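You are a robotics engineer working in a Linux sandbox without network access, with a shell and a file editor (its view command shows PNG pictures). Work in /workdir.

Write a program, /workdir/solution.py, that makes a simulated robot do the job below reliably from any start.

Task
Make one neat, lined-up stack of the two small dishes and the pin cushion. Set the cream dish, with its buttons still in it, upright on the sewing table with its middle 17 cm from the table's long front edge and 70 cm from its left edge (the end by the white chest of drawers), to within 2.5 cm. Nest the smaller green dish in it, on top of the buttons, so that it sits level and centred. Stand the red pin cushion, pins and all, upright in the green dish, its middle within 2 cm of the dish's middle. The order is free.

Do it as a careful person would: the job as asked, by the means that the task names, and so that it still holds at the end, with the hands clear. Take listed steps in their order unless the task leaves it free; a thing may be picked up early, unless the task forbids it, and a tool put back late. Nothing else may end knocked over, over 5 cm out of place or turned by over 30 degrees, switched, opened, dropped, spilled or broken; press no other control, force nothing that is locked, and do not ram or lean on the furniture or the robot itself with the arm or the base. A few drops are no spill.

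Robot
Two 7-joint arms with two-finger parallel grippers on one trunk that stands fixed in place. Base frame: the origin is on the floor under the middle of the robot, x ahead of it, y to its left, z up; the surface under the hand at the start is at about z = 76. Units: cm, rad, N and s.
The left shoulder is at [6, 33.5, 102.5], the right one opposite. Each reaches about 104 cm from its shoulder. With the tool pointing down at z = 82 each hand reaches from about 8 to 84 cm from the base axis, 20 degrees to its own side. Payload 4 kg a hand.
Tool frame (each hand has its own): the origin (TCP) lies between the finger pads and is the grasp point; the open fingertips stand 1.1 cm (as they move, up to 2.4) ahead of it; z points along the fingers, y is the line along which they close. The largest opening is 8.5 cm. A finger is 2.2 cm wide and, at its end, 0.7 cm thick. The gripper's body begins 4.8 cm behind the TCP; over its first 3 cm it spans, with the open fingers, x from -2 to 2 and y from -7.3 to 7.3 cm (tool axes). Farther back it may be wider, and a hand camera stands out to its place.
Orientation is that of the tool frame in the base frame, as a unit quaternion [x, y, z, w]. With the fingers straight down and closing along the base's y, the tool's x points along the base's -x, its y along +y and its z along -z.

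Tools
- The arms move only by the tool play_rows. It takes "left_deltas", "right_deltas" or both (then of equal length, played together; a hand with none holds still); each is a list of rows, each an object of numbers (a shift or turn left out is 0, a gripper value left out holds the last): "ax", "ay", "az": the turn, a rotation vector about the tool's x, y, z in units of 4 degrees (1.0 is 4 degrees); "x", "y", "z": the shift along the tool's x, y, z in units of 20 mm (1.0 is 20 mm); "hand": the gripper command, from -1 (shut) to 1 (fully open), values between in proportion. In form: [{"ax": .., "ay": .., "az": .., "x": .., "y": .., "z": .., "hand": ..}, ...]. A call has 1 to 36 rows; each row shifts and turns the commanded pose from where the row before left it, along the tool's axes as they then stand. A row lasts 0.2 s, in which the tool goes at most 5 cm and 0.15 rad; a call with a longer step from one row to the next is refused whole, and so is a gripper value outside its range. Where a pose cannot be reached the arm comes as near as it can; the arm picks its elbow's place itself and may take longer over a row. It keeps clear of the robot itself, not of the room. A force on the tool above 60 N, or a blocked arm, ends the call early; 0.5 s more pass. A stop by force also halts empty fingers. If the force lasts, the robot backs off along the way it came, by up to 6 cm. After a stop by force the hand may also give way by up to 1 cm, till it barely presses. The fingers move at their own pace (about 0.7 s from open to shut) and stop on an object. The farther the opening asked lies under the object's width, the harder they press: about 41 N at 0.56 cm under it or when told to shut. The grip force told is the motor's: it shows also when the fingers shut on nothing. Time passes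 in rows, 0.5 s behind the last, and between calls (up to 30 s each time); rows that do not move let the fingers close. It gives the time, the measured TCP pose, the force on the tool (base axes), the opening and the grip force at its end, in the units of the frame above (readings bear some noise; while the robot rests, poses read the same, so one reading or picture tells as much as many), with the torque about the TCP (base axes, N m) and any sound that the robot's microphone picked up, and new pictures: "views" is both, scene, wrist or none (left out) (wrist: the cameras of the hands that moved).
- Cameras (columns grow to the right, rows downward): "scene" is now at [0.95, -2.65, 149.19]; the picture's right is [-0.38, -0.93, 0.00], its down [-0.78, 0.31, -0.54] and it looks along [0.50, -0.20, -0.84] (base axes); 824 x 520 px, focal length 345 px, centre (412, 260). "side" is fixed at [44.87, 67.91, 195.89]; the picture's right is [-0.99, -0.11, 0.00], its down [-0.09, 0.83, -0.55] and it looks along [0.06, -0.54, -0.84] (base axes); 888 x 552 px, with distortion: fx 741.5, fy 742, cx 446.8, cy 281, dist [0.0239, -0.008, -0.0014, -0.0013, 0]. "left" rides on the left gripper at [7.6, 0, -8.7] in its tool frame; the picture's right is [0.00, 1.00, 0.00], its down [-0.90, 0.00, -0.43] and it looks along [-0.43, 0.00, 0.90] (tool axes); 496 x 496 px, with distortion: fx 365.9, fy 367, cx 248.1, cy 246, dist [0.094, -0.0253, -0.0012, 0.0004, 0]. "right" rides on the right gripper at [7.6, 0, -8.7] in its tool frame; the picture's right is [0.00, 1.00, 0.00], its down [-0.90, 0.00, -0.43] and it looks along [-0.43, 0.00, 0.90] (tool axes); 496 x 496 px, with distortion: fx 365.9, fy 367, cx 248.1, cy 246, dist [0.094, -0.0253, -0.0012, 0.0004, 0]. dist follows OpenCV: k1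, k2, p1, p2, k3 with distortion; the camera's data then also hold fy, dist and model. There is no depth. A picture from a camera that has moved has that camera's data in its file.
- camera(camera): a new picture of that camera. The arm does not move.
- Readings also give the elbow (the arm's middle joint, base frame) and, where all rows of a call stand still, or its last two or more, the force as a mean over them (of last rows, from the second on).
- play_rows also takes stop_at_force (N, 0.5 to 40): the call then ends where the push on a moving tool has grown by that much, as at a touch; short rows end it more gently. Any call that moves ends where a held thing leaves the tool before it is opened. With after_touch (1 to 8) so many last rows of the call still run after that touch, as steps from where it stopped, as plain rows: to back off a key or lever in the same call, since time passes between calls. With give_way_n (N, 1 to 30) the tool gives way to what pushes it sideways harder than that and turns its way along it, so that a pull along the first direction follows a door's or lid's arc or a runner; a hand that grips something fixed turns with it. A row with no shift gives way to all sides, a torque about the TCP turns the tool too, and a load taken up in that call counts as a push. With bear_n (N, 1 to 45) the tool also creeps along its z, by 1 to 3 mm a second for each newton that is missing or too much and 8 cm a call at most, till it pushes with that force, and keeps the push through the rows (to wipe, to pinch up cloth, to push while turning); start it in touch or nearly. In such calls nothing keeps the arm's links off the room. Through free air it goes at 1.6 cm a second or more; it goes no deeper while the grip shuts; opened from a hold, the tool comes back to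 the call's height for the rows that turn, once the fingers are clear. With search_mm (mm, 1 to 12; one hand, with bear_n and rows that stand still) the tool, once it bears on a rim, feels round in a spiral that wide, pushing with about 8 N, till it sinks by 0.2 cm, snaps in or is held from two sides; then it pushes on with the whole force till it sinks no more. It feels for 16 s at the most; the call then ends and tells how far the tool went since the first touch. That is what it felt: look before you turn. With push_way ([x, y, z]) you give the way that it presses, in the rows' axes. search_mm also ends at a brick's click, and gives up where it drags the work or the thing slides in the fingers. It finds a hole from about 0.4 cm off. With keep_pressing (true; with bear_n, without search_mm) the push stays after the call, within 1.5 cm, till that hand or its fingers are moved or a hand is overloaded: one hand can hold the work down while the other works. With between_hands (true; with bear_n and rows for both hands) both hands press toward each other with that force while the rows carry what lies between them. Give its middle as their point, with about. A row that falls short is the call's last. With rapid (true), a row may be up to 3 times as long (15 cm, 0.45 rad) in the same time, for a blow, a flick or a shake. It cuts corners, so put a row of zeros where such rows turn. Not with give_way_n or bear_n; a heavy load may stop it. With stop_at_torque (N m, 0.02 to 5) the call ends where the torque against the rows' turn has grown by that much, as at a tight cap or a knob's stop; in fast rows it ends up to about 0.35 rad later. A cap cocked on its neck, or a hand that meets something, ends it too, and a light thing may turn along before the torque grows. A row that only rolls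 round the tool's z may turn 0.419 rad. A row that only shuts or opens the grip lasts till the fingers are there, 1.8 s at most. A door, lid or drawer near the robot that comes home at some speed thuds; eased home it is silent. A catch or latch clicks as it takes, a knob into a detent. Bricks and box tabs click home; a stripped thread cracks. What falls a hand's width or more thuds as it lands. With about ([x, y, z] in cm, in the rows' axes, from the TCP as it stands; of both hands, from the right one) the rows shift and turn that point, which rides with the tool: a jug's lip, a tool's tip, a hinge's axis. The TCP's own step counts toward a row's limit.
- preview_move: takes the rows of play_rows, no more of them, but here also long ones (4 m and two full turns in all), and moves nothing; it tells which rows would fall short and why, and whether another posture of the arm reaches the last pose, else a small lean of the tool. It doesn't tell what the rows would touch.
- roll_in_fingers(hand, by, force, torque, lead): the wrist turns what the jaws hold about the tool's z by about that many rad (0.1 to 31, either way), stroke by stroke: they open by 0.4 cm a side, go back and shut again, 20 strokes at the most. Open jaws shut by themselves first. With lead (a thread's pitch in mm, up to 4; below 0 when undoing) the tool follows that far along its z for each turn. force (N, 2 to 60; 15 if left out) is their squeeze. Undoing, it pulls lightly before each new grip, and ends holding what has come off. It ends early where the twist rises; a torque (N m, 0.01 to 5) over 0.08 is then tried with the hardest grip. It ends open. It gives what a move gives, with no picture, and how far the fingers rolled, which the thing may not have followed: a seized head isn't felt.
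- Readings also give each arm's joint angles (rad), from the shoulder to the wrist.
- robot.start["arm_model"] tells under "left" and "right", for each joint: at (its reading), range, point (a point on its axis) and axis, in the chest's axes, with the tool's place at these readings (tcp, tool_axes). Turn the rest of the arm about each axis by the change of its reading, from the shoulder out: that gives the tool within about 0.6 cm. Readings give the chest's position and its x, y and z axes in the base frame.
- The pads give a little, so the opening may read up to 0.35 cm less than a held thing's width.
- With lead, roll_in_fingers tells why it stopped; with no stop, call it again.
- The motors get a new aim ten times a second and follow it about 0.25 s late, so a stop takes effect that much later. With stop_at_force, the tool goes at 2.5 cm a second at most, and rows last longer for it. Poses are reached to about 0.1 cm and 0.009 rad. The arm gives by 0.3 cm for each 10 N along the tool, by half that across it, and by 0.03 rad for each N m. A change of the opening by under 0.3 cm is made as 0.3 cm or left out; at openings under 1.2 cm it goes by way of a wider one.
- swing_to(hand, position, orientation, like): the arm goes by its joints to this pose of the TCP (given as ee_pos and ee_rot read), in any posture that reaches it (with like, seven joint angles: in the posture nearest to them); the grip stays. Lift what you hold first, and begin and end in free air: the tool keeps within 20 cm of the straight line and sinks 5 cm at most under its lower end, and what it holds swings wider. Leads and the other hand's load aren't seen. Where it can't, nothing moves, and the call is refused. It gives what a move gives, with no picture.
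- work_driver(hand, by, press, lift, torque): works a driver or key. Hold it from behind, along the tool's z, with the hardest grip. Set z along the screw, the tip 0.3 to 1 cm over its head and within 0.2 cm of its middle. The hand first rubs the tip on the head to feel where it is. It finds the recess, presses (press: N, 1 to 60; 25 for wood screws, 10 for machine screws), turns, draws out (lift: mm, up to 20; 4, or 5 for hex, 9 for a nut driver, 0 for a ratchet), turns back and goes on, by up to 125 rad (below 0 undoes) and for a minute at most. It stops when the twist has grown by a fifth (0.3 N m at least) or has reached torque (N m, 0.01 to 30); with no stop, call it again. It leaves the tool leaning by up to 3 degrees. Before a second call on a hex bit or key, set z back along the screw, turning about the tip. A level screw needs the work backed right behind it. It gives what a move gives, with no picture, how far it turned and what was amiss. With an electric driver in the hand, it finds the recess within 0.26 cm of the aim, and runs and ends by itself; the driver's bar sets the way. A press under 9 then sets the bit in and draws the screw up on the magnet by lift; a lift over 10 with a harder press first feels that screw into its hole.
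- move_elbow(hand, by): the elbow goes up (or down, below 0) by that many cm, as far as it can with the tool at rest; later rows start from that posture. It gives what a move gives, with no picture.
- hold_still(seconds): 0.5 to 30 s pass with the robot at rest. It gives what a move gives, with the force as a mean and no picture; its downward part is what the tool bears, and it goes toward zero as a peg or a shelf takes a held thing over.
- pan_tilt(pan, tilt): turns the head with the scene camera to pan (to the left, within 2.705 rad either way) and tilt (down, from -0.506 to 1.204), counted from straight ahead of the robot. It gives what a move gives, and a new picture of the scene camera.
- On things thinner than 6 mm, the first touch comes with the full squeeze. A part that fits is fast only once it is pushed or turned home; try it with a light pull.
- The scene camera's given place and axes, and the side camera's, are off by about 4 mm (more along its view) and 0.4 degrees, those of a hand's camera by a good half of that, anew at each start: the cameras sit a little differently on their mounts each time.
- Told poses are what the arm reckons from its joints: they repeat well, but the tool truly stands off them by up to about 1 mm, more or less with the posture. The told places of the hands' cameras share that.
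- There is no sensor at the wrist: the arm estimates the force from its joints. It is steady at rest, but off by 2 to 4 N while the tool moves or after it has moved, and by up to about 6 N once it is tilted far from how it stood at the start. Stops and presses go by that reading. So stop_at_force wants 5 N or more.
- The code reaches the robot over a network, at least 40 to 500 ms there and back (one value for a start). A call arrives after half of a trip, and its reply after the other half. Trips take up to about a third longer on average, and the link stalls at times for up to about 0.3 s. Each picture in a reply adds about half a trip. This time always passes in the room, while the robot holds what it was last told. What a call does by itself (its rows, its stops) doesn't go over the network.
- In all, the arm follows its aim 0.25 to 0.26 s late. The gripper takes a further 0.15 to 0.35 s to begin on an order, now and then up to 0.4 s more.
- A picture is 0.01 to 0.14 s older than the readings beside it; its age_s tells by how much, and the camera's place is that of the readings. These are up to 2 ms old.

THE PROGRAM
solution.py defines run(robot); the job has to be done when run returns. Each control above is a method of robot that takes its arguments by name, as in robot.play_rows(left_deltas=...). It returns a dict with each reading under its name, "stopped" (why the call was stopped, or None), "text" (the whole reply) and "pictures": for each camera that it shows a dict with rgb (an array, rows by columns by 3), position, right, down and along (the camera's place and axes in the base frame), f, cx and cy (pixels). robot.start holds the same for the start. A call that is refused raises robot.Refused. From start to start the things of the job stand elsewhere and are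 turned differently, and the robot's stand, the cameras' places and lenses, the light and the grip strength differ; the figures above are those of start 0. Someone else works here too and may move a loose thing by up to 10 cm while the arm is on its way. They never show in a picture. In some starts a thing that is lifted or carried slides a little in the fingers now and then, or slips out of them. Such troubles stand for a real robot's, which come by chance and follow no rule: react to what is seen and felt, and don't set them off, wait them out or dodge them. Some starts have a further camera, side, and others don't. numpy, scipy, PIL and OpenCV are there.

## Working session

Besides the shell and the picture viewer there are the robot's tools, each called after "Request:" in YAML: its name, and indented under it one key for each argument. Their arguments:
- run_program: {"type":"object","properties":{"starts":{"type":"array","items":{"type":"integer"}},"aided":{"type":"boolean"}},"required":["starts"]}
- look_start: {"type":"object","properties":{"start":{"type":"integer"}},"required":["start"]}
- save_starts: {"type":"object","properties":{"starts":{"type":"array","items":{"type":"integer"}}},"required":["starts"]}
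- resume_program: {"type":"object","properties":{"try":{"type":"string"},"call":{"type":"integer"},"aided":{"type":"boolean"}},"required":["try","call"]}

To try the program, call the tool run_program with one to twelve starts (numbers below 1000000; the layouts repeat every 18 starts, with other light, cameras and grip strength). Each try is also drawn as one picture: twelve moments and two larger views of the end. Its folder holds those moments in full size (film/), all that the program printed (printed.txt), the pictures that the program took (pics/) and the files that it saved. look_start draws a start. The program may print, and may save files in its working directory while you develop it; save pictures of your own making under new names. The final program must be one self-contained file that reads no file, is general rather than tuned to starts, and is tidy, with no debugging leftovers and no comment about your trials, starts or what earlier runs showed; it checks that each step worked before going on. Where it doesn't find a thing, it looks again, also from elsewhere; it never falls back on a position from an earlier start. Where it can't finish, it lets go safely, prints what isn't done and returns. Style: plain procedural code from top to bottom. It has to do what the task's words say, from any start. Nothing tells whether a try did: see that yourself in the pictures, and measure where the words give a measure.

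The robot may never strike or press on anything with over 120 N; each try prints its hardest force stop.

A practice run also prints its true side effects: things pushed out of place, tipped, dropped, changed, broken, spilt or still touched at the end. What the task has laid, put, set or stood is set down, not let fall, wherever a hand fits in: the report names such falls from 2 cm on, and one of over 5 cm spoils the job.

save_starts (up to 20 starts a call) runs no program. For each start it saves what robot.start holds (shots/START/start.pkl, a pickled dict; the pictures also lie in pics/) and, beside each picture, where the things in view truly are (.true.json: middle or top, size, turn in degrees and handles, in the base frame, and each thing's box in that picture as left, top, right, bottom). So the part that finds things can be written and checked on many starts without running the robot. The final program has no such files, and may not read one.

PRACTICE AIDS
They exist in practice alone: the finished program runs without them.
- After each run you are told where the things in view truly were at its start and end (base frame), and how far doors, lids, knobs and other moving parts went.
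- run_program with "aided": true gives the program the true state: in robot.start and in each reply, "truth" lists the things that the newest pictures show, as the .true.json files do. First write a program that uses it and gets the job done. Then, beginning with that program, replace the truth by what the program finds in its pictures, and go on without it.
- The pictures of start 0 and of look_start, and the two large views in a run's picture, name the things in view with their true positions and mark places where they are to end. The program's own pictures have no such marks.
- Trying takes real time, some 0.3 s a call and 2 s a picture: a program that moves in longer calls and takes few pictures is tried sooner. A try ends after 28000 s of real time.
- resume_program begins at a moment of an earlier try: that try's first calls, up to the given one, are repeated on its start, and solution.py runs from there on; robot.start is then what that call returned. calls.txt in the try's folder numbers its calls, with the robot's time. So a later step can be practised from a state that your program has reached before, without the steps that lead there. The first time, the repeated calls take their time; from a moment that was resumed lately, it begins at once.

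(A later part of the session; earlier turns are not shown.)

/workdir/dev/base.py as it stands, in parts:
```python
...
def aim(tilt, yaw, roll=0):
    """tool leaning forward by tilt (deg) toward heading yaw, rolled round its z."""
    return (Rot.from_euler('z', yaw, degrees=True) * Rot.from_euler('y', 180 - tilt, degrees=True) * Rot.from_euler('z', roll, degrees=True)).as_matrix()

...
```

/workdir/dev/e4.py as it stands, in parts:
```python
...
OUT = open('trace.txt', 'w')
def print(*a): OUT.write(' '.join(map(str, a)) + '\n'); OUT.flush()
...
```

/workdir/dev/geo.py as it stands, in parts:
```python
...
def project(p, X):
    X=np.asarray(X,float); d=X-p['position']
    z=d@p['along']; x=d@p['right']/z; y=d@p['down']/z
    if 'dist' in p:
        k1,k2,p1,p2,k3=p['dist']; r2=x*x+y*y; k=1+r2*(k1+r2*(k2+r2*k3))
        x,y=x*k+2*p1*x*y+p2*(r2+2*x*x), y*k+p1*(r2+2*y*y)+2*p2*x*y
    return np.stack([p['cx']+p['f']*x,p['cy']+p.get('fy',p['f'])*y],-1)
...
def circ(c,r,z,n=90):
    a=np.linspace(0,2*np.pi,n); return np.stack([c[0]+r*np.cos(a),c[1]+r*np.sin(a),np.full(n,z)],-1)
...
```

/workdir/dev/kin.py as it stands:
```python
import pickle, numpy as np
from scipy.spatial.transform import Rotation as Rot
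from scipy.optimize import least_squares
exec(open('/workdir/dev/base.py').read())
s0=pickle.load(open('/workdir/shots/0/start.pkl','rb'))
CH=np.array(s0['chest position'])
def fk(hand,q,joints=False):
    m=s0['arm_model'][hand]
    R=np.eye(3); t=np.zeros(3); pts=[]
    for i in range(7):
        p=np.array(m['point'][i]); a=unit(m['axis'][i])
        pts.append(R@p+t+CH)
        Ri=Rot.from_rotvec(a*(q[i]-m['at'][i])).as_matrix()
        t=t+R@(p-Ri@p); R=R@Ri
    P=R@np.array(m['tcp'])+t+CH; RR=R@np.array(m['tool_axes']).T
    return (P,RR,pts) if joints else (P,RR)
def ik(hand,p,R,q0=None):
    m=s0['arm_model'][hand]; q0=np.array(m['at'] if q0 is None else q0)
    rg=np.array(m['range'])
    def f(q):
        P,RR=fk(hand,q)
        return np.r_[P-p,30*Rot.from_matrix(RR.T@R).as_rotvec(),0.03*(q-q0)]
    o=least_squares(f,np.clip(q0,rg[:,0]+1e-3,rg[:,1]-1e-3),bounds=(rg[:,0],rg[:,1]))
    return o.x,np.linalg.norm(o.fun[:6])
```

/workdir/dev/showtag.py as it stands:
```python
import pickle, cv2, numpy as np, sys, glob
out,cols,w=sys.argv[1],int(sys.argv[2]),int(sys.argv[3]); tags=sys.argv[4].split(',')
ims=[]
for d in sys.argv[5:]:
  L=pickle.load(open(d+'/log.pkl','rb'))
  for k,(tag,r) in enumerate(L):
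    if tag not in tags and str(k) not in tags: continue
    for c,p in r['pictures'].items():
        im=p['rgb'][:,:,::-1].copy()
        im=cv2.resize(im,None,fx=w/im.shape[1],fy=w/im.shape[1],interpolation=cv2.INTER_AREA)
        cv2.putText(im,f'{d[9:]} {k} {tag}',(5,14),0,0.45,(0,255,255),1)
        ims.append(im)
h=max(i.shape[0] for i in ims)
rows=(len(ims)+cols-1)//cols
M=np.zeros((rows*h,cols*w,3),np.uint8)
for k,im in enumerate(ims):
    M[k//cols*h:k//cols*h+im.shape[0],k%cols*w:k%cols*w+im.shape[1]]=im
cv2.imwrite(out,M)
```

View /workdir/v/a.png

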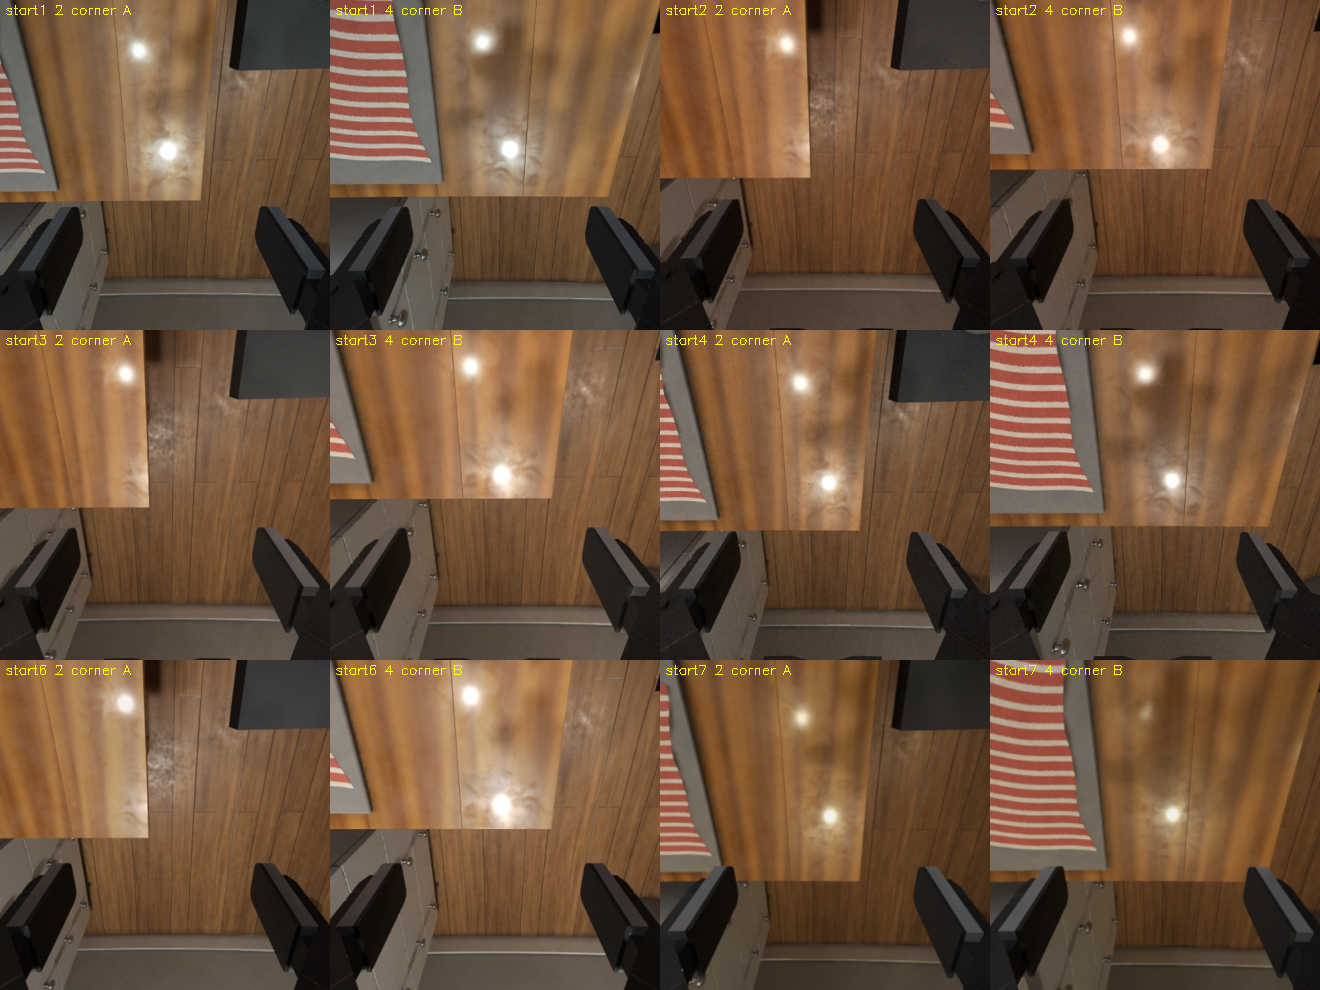

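View /workdir/v/b.png

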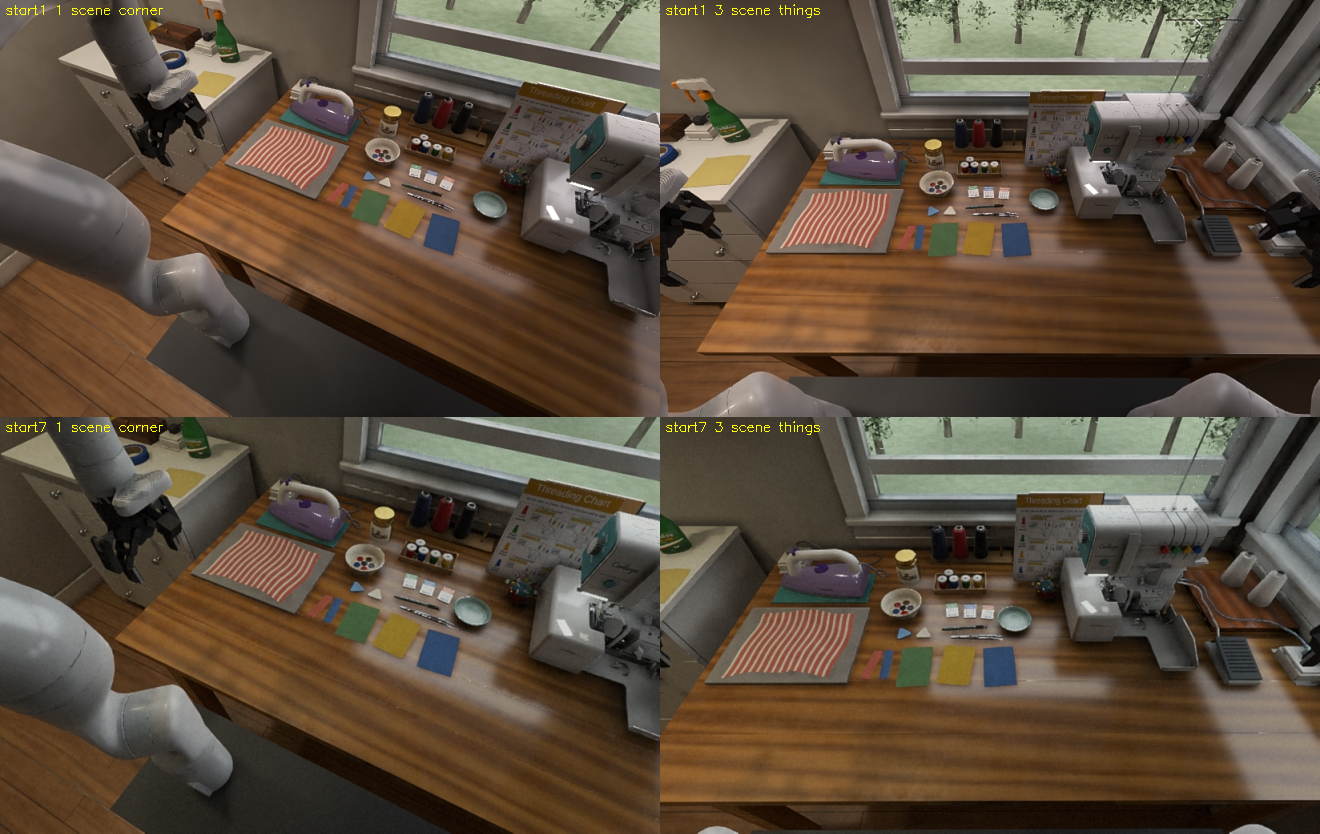

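```bash
cd /workdir
python3 -c "
exec(open('dev/kin.py').read())
def head(yaw): return np.array([np.cos(np.radians(yaw)), np.sin(np.radians(yaw)), 0])
for g in [(38,-5),(38,5),(48,-5)]:
  for yaw in (70,85,100,-50,-70):
    out=[]
    q=np.array([.2,.5,0,1.6,0,.6,1.5])
    for back in (0,11):
      R=aim(33,yaw,90); p=np.array([g[0],g[1],82])-head(yaw)*5.4-R[:,2]*back
      q,e=ik('right',p,R,q); _,_,pts=fk('right',q,True); out+= [q.round(1),round(e,1),pts[3].round(0)]
    print(g,yaw,*out)
"; grep "green held\|to \[.*8[23]\.[0-9]*\] err" runs/006_start2/trace.txt | grep "right" | sed 's/err.* q / q /' | head -12
```

```text
(38, -5) 70 [-0.1  0.6 -0.6  2.5  0.6 -0.2  1.9] 0.0 [ 29. -37. 137.] [-1.   0.6 -1.4  2.4  0.5  0.3  2. ] 0.0 [ 17. -52. 138.]
(38, -5) 85 [-0.5  0.8 -0.9  2.3  0.6  0.1  2.3] 0.0 [ 32. -47. 132.] [-0.9  0.7 -1.4  2.2  0.4  0.5  2.4] 0.0 [ 22. -56. 134.]
(38, -5) 100 [-0.5  0.9 -1.   2.1  0.5  0.4  2.6] 0.0 [ 35. -50. 128.] [-0.8  0.8 -1.3  2.   0.3  0.8  2.8] 0.0 [ 27. -56. 131.]
(38, -5) -50 [ 1.7  0.9  0.8  1.7 -0.   0.9 -0.3] 0.0 [  4.  -0. 129.] [ 1.8  0.8  0.8  1.5  0.   1.2 -0.4] 0.0 [  1.  -4. 132.]
(38, -5) -70 [ 1.5  0.9  0.7  1.5 -0.1  1.2 -0.6] 0.0 [ 10.   1. 127.] [ 1.5  0.9  0.7  1.2 -0.   1.5 -0.6] 0.0 [  9.  -0. 129.]
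(38, 5) 70 [ 0.3  0.6 -0.4  2.3  0.4 -0.2  1.8] 0.0 [ 29. -27. 137.] [-0.4  0.4 -1.1  2.4  0.3  0.1  1.9] 0.0 [ 21. -40. 141.]
(38, 5) 85 [-0.1  0.8 -0.8  2.2  0.5  0.   2.1] 0.0 [ 34. -35. 134.] [-0.5  0.7 -1.2  2.2  0.4  0.4  2.2] 0.0 [ 27. -47. 136.]
(38, 5) 100 [-0.2  0.9 -0.9  2.   0.4  0.3  2.5] 0.0 [ 38. -40. 129.] [-0.5  0.8 -1.2  2.   0.3  0.6  2.6] 0.0 [ 32. -48. 132.]
(38, 5) -50 [ 1.6  1.   0.6  1.4  0.   1.2 -0.5] 0.0 [  7.   2. 126.] [ 1.6  0.9  0.6  1.1  0.   1.5 -0.5] 0.0 [  5.   1. 128.]
(38, 5) -70 [ 1.4  1.1  0.5  1.1 -0.   1.5 -0.7] 0.0 [ 13.   4. 122.] [ 1.4  1.1  0.5  0.7 -0.   1.8 -0.7] 0.0 [ 14.   4. 121.]
(48, -5) 70 [-0.3  0.8 -0.8  2.2  0.5  0.1  2.1] 0.0 [ 33. -44. 133.] [-0.8  0.7 -1.2  2.1  0.4  0.4  2.2] 0.0 [ 23. -52. 136.]
(48, -5) 85 [-0.5  0.9 -0.9  2.   0.4  0.4  2.5] 0.0 [ 35. -48. 129.] [-0.7  0.8 -1.2  1.9  0.3  0.7  2.6] 0.0 [ 27. -54. 132.]
(48, -5) 100 [-0.4  1.  -0.9  1.8  0.3  0.6  2.9] 0.0 [ 37. -48. 126.] [-0.6  0.9 -1.1  1.7  0.2  0.9  2.9] 0.0 [ 31. -52. 130.]
(48, -5) -50 [ 1.4  0.9  0.7  1.6 -0.   0.9 -0.2] 0.0 [ 11.   1. 127.] [ 1.5  0.8  0.8  1.4  0.   1.2 -0.2] 0.0 [  8.  -2. 131.]
(48, -5) -70 [ 1.3  1.   0.6  1.3 -0.   1.2 -0.5] 0.0 [ 18.   1. 124.] [ 1.3  1.   0.6  1.  -0.   1.6 -0.5] 0.0 [ 16.   1. 126.]
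 right to [ 55.05 -12.75  83.57]  q [-0.136, 0.663, -0.504, 2.049, -0.333, 0.0, 2.487] t 68.9
 right to [44.05 -8.75 83.57]  q [-0.037, 0.59, -0.628, 2.342, -0.478, -0.283, 2.445] t 70.7
 right to [58.84 -5.6  83.63]  q [0.042, 0.939, 0.033, 1.82, 1.494, -1.038, -0.438] t 106.3
 right to [47.95 -5.62 83.63]  q [0.038, 0.925, 0.054, 1.869, 1.806, -1.178, -0.372] t 108.2
 right to [ 48.49 -10.9   83.46]  q [-0.056, 0.937, 0.089, 1.841, 1.899, -1.246, -0.361] t 115.2
```

```bash
cd /workdir; cat > dev/data.py <<'E'
import pickle, glob, numpy as np
def items(pattern='runs/006_start*'):
    for d in sorted(glob.glob(pattern)):
        try: L=pickle.load(open(d+'/log.pkl','rb'))
        except Exception: continue
        for k,(tag,r) in enumerate(L):
            T={t['name']:t for t in r.get('truth',[])}
            for cam,p in r['pictures'].items():
                yield d[5:],k,tag,cam,p,T,r
E
python3 - <<'E'
exec(open('dev/geo.py').read()); exec(open('dev/data.py').read())
def lab(p):
    l=np.log(cv2.GaussianBlur(p['rgb'].astype(np.float32),(0,0),1.0)+4)
    return np.dstack([l.mean(2),l[...,0]-l[...,1],l[...,1]-l[...,2]])
def med(F,p,X):
    uv=project(p,X).round().astype(int); ok=(uv>=0).all(1)&(uv[:,0]<F.shape[1])&(uv[:,1]<F.shape[0])
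    return ' '.join('%5.2f'%v for v in np.median(F[uv[ok,1],uv[ok,0]],0))
for d,k,tag,cam,p,T,r in items():
    F=lab(p); s=''
    if tag in('scene things','button dish back10'):
        c=T['button dish']['centre']; s+=' cream '+med(F,p,circ(c,5.2,79.3))+' wood '+med(F,p,circ(c,9,76))
    if tag in('scene things','pin dish back10'):
        c=T['pin dish']['centre']; s+=' green '+med(F,p,circ(c,4.2,77.9))+' wood '+med(F,p,circ(c,7.5,76))
    if tag in('scene things','cushion back13'):
        c=T['pin cushion']['centre']; s+=' red '+med(F,p,circ(c,3.3,78)[30:50])+' teal '+med(F,p,circ(c,1.2,80.4))
        if cam!='scene': s+=' wood '+med(F,p,circ(c,6,76)[30:45])
    if s: print(d[4:],cam[:2],s)
E
```

```text
start1 sc  cream  4.75  0.14  0.19 wood  4.69  0.25  0.20 green  4.45 -0.08  0.08 wood  4.33  0.25  0.17 red  2.90  0.57  0.59 teal  3.77 -0.18  0.01
start1 le  cream  4.99  0.01  0.08 wood  4.34  0.26  0.26
start1 ri  green  4.62 -0.17  0.06 wood  4.27  0.33  0.28
start1 ri  red  2.97  0.76  0.19 teal  3.66 -0.57 -0.05 wood  4.28  0.29  0.18
start2 sc  cream  4.95  0.03  0.09 wood  4.34  0.23  0.24 green  4.57 -0.17  0.03 wood  4.46  0.16  0.14 red  2.66  0.93  0.06 teal  3.71 -0.19 -0.03
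start2 le  cream  4.84  0.13  0.14 wood  4.13  0.40  0.35
start2 ri  green  4.67 -0.20  0.02 wood  4.29  0.29  0.24
start2 ri  red  2.76  0.58  0.16 teal  3.67 -0.62 -0.10 wood  4.17  0.23  0.10
start3 sc  cream  4.85  0.12  0.13 wood  4.30  0.35  0.32 green  4.38 -0.01  0.09 wood  4.35  0.30  0.29 red  2.86  0.88  0.27 teal  3.93 -0.11 -0.02
start3 le  cream  5.14  0.10  0.13 wood  4.44  0.33  0.29
start3 le  cream  5.23  0.09  0.13 wood  4.97  0.23  0.18
start3 ri  green  4.48 -0.16  0.08 wood  3.95  0.39  0.52
start3 ri  green  4.66 -0.14  0.09 wood  4.20  0.37  0.40
start3 ri  red  2.96  0.83  0.14 teal  3.57 -0.46 -0.00 wood  4.31  0.23  0.17
start4 sc  cream  4.71  0.12  0.16 wood  4.64  0.22  0.18 green  4.46 -0.07  0.08 wood  4.29  0.25  0.23 red  2.71  0.61  0.45 teal  3.70 -0.35 -0.01
start4 le  cream  5.08  0.09  0.13 wood  4.34  0.32  0.29
start4 ri  green  4.67 -0.16  0.08 wood  4.20  0.40  0.49
start4 ri  red  3.09  0.59  0.22 teal  3.87 -0.56 -0.04 wood  4.39  0.29  0.20
start6 sc  cream  5.02  0.08  0.11 wood  4.53  0.32  0.29 green  4.54 -0.12  0.03 wood  4.12  0.30  0.31 red  2.76  0.82  0.20 teal  3.84 -0.22 -0.05
start6 le  cream  5.03  0.08  0.12 wood  4.52  0.30  0.28
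start6 ri  green  4.65 -0.17  0.02 wood  4.33  0.36  0.30
start6 ri  red  3.06  0.68  0.14 teal  3.69 -0.58 -0.09 wood  4.19  0.33  0.23
start7 sc  cream  4.76  0.08  0.13 wood  4.42  0.21  0.20 green  4.57 -0.08  0.07 wood  4.64  0.13  0.11 red  2.52  1.09  0.16 teal  3.74 -0.15  0.05
start7 le  cream  4.84  0.06  0.13 wood  4.62  0.14  0.20
start7 ri  green  4.86 -0.20  0.05 wood  4.39  0.26  0.30
start7 ri  green  4.91 -0.19  0.05 wood  4.62  0.11  0.12
start7 ri  red  3.06  0.77  0.15 teal  3.79 -0.52 -0.06 wood  4.56  0.18  0.11
```

```bash
cd /workdir && ls -la . dev runs runs/*
```

```text
.:
total 60
drwxr-xr-x  8 agent agent 4096 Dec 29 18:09 .
drwxr-xr-x 22 root  root  4096 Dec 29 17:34 ..
-rw-r--r--  1 agent agent  996 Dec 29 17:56 crops.py
drwxr-xr-x  2 agent agent 4096 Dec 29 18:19 dev
-rw-r--r--  1 agent agent  692 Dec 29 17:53 mont.py
drwxr-xr-x  2 agent agent 4096 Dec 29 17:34 pics
drwxr-xr-x 12 agent agent 4096 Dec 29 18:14 runs
drwxr-xr-x 20 agent agent 4096 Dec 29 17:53 shots
-rw-r--r--  1 agent agent 8573 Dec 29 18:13 solution.py
drwxr-xr-x  3 agent agent 4096 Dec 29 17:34 start0
-rw-r--r--  1 agent agent  721 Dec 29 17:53 summ.py
drwxr-xr-x  2 agent agent 4096 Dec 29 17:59 v

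dev:
total 60
drwxr-xr-x 2 agent agent 4096 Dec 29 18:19 .
drwxr-xr-x 8 agent agent 4096 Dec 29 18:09 ..
-rw-r--r-- 1 agent agent 2383 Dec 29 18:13 base.py
-rw-r--r-- 1 agent agent  385 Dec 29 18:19 data.py
-rw-r--r-- 1 agent agent 1334 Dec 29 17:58 e1.py
-rw-r--r-- 1 agent agent 5399 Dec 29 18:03 e2.py
-rw-r--r-- 1 agent agent 5492 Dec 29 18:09 e3.py
-rw-r--r-- 1 agent agent 6089 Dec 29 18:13 e4.py
-rw-r--r-- 1 agent agent 1665 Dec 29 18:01 geo.py
-rw-r--r-- 1 agent agent 1024 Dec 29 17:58 kin.py
-rw-r--r-- 1 agent agent  796 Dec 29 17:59 show.py
-rw-r--r-- 1 agent agent  772 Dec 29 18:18 showtag.py

runs:
total 48
drwxr-xr-x 12 agent agent 4096 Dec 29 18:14 .
drwxr-xr-x  8 agent agent 4096 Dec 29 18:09 ..
drwxr-xr-x  4 agent agent 4096 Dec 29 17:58 002_start0
drwxr-xr-x  4 agent agent 4096 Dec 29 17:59 003_start0
drwxr-xr-x  4 agent agent 4096 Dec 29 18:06 004_start0
drwxr-xr-x  4 agent agent 4096 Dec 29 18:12 005_start5
drwxr-xr-x  4 agent agent 4096 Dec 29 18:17 006_start1
drwxr-xr-x  4 agent agent 4096 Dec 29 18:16 006_start2
drwxr-xr-x  4 agent agent 4096 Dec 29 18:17 006_start3
drwxr-xr-x  4 agent agent 4096 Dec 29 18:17 006_start4
drwxr-xr-x  4 agent agent 4096 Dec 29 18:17 006_start6
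drwxr-xr-x  4 agent agent 4096 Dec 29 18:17 006_start7

runs/002_start0:
total 5812
drwxr-xr-x  4 agent agent    4096 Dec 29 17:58 .
drwxr-xr-x 12 agent agent    4096 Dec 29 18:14 ..
-rw-r--r--  1 agent agent      33 Jan  1  1970 calls.txt
drwxr-xr-x  2 agent agent    4096 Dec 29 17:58 film
-rw-r--r--  1 agent agent  936776 Jan  1  1970 film.png
-rw-r--r--  1 agent agent 4981994 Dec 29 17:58 log.pkl
drwxr-xr-x  2 agent agent    4096 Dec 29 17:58 pics
-rw-r--r--  1 agent agent     851 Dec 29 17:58 printed.txt
-rw-r--r--  1 agent agent    3727 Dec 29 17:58 solution.py

runs/003_start0:
total 18976
drwxr-xr-x  4 agent agent     4096 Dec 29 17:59 .
drwxr-xr-x 12 agent agent     4096 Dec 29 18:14 ..
-rw-r--r--  1 agent agent      594 Jan  1  1970 calls.txt
drwxr-xr-x  2 agent agent     4096 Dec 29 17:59 film
-rw-r--r--  1 agent agent  1274977 Jan  1  1970 film.png
-rw-r--r--  1 agent agent 18123946 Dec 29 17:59 log.pkl
drwxr-xr-x  2 agent agent     4096 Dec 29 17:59 pics
-rw-r--r--  1 agent agent     3334 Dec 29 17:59 printed.txt
-rw-r--r--  1 agent agent     3752 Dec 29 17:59 solution.py

runs/004_start0:
total 27440
drwxr-xr-x  4 agent agent     4096 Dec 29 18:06 .
drwxr-xr-x 12 agent agent     4096 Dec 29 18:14 ..
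-rw-r--r--  1 agent agent     1342 Jan  1  1970 calls.txt
drwxr-xr-x  2 agent agent     4096 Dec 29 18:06 film
-rw-r--r--  1 agent agent  1571388 Jan  1  1970 film.png
-rw-r--r--  1 agent agent 26477842 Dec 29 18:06 log.pkl
drwxr-xr-x  2 agent agent     4096 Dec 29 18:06 pics
-rw-r--r--  1 agent agent    15849 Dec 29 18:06 printed.txt
-rw-r--r--  1 agent agent     7817 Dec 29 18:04 solution.py

runs/005_start5:
total 22396
drwxr-xr-x  4 agent agent     4096 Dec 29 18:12 .
drwxr-xr-x 12 agent agent     4096 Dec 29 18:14 ..
-rw-r--r--  1 agent agent     1300 Jan  1  1970 calls.txt
drwxr-xr-x  2 agent agent     4096 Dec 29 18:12 film
-rw-r--r--  1 agent agent  1600353 Jan  1  1970 film.png
-rw-r--r--  1 agent agent 21287219 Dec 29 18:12 log.pkl
drwxr-xr-x  2 agent agent     4096 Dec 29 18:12 pics
-rw-r--r--  1 agent agent    11255 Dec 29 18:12 printed.txt
-rw-r--r--  1 agent agent     7962 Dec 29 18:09 solution.py

runs/006_start1:
total 34772
drwxr-xr-x  4 agent agent     4096 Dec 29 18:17 .
drwxr-xr-x 12 agent agent     4096 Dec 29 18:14 ..
-rw-r--r--  1 agent agent     1629 Jan  1  1970 calls.txt
drwxr-xr-x  2 agent agent     4096 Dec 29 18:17 film
-rw-r--r--  1 agent agent  1658596 Jan  1  1970 film.png
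-rw-r--r--  1 agent agent 33896311 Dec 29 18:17 log.pkl
drwxr-xr-x  2 agent agent     4096 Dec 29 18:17 pics
-rw-r--r--  1 agent agent        0 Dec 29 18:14 printed.txt
-rw-r--r--  1 agent agent     8573 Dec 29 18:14 solution.py
-rw-r--r--  1 agent agent     8240 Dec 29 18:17 trace.txt

runs/006_start2:
total 34664
drwxr-xr-x  4 agent agent     4096 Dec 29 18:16 .
drwxr-xr-x 12 agent agent     4096 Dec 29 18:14 ..
-rw-r--r--  1 agent agent     1621 Jan  1  1970 calls.txt
drwxr-xr-x  2 agent agent     4096 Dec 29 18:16 film
-rw-r--r--  1 agent agent  1561722 Jan  1  1970 film.png
-rw-r--r--  1 agent agent 33887761 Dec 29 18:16 log.pkl
drwxr-xr-x  2 agent agent     4096 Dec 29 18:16 pics
-rw-r--r--  1 agent agent        0 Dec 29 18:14 printed.txt
-rw-r--r--  1 agent agent     8573 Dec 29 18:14 solution.py
-rw-r--r--  1 agent agent     8165 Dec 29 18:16 trace.txt

runs/006_start3:
total 44888
drwxr-xr-x  4 agent agent     4096 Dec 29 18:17 .
drwxr-xr-x 12 agent agent     4096 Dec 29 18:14 ..
-rw-r--r--  1 agent agent     2302 Jan  1  1970 calls.txt
drwxr-xr-x  2 agent agent     4096 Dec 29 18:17 film
-rw-r--r--  1 agent agent  1628813 Jan  1  1970 film.png
-rw-r--r--  1 agent agent 44285321 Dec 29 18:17 log.pkl
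drwxr-xr-x  2 agent agent     4096 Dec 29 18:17 pics
-rw-r--r--  1 agent agent        0 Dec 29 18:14 printed.txt
-rw-r--r--  1 agent agent     8573 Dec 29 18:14 solution.py
-rw-r--r--  1 agent agent    13167 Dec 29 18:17 trace.txt

runs/006_start4:
total 34736
drwxr-xr-x  4 agent agent     4096 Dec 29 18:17 .
drwxr-xr-x 12 agent agent     4096 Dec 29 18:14 ..
-rw-r--r--  1 agent agent     1619 Jan  1  1970 calls.txt
drwxr-xr-x  2 agent agent     4096 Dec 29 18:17 film
-rw-r--r--  1 agent agent  1625044 Jan  1  1970 film.png
-rw-r--r--  1 agent agent 33897119 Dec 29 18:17 log.pkl
drwxr-xr-x  2 agent agent     4096 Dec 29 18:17 pics
-rw-r--r--  1 agent agent        0 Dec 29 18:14 printed.txt
-rw-r--r--  1 agent agent     8573 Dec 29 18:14 solution.py
-rw-r--r--  1 agent agent     8307 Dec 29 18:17 trace.txt

runs/006_start6:
total 34692
drwxr-xr-x  4 agent agent     4096 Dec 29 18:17 .
drwxr-xr-x 12 agent agent     4096 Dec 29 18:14 ..
-rw-r--r--  1 agent agent     1644 Jan  1  1970 calls.txt
drwxr-xr-x  2 agent agent     4096 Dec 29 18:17 film
-rw-r--r--  1 agent agent  1592110 Jan  1  1970 film.png
-rw-r--r--  1 agent agent 33889260 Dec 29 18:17 log.pkl
drwxr-xr-x  2 agent agent     4096 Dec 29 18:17 pics
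-rw-r--r--  1 agent agent        0 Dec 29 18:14 printed.txt
-rw-r--r--  1 agent agent     8573 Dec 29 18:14 solution.py
-rw-r--r--  1 agent agent     8051 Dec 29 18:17 trace.txt

runs/006_start7:
total 39828
drwxr-xr-x  4 agent agent     4096 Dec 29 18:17 .
drwxr-xr-x 12 agent agent     4096 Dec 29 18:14 ..
-rw-r--r--  1 agent agent     1954 Jan  1  1970 calls.txt
drwxr-xr-x  2 agent agent     4096 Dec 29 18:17 film
-rw-r--r--  1 agent agent  1642434 Jan  1  1970 film.png
-rw-r--r--  1 agent agent 39093840 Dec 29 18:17 log.pkl
drwxr-xr-x  2 agent agent     4096 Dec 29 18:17 pics
-rw-r--r--  1 agent agent        0 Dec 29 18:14 printed.txt
-rw-r--r--  1 agent agent     8573 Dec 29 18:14 solution.py
-rw-r--r--  1 agent agent    10892 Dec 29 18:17 trace.txt
```

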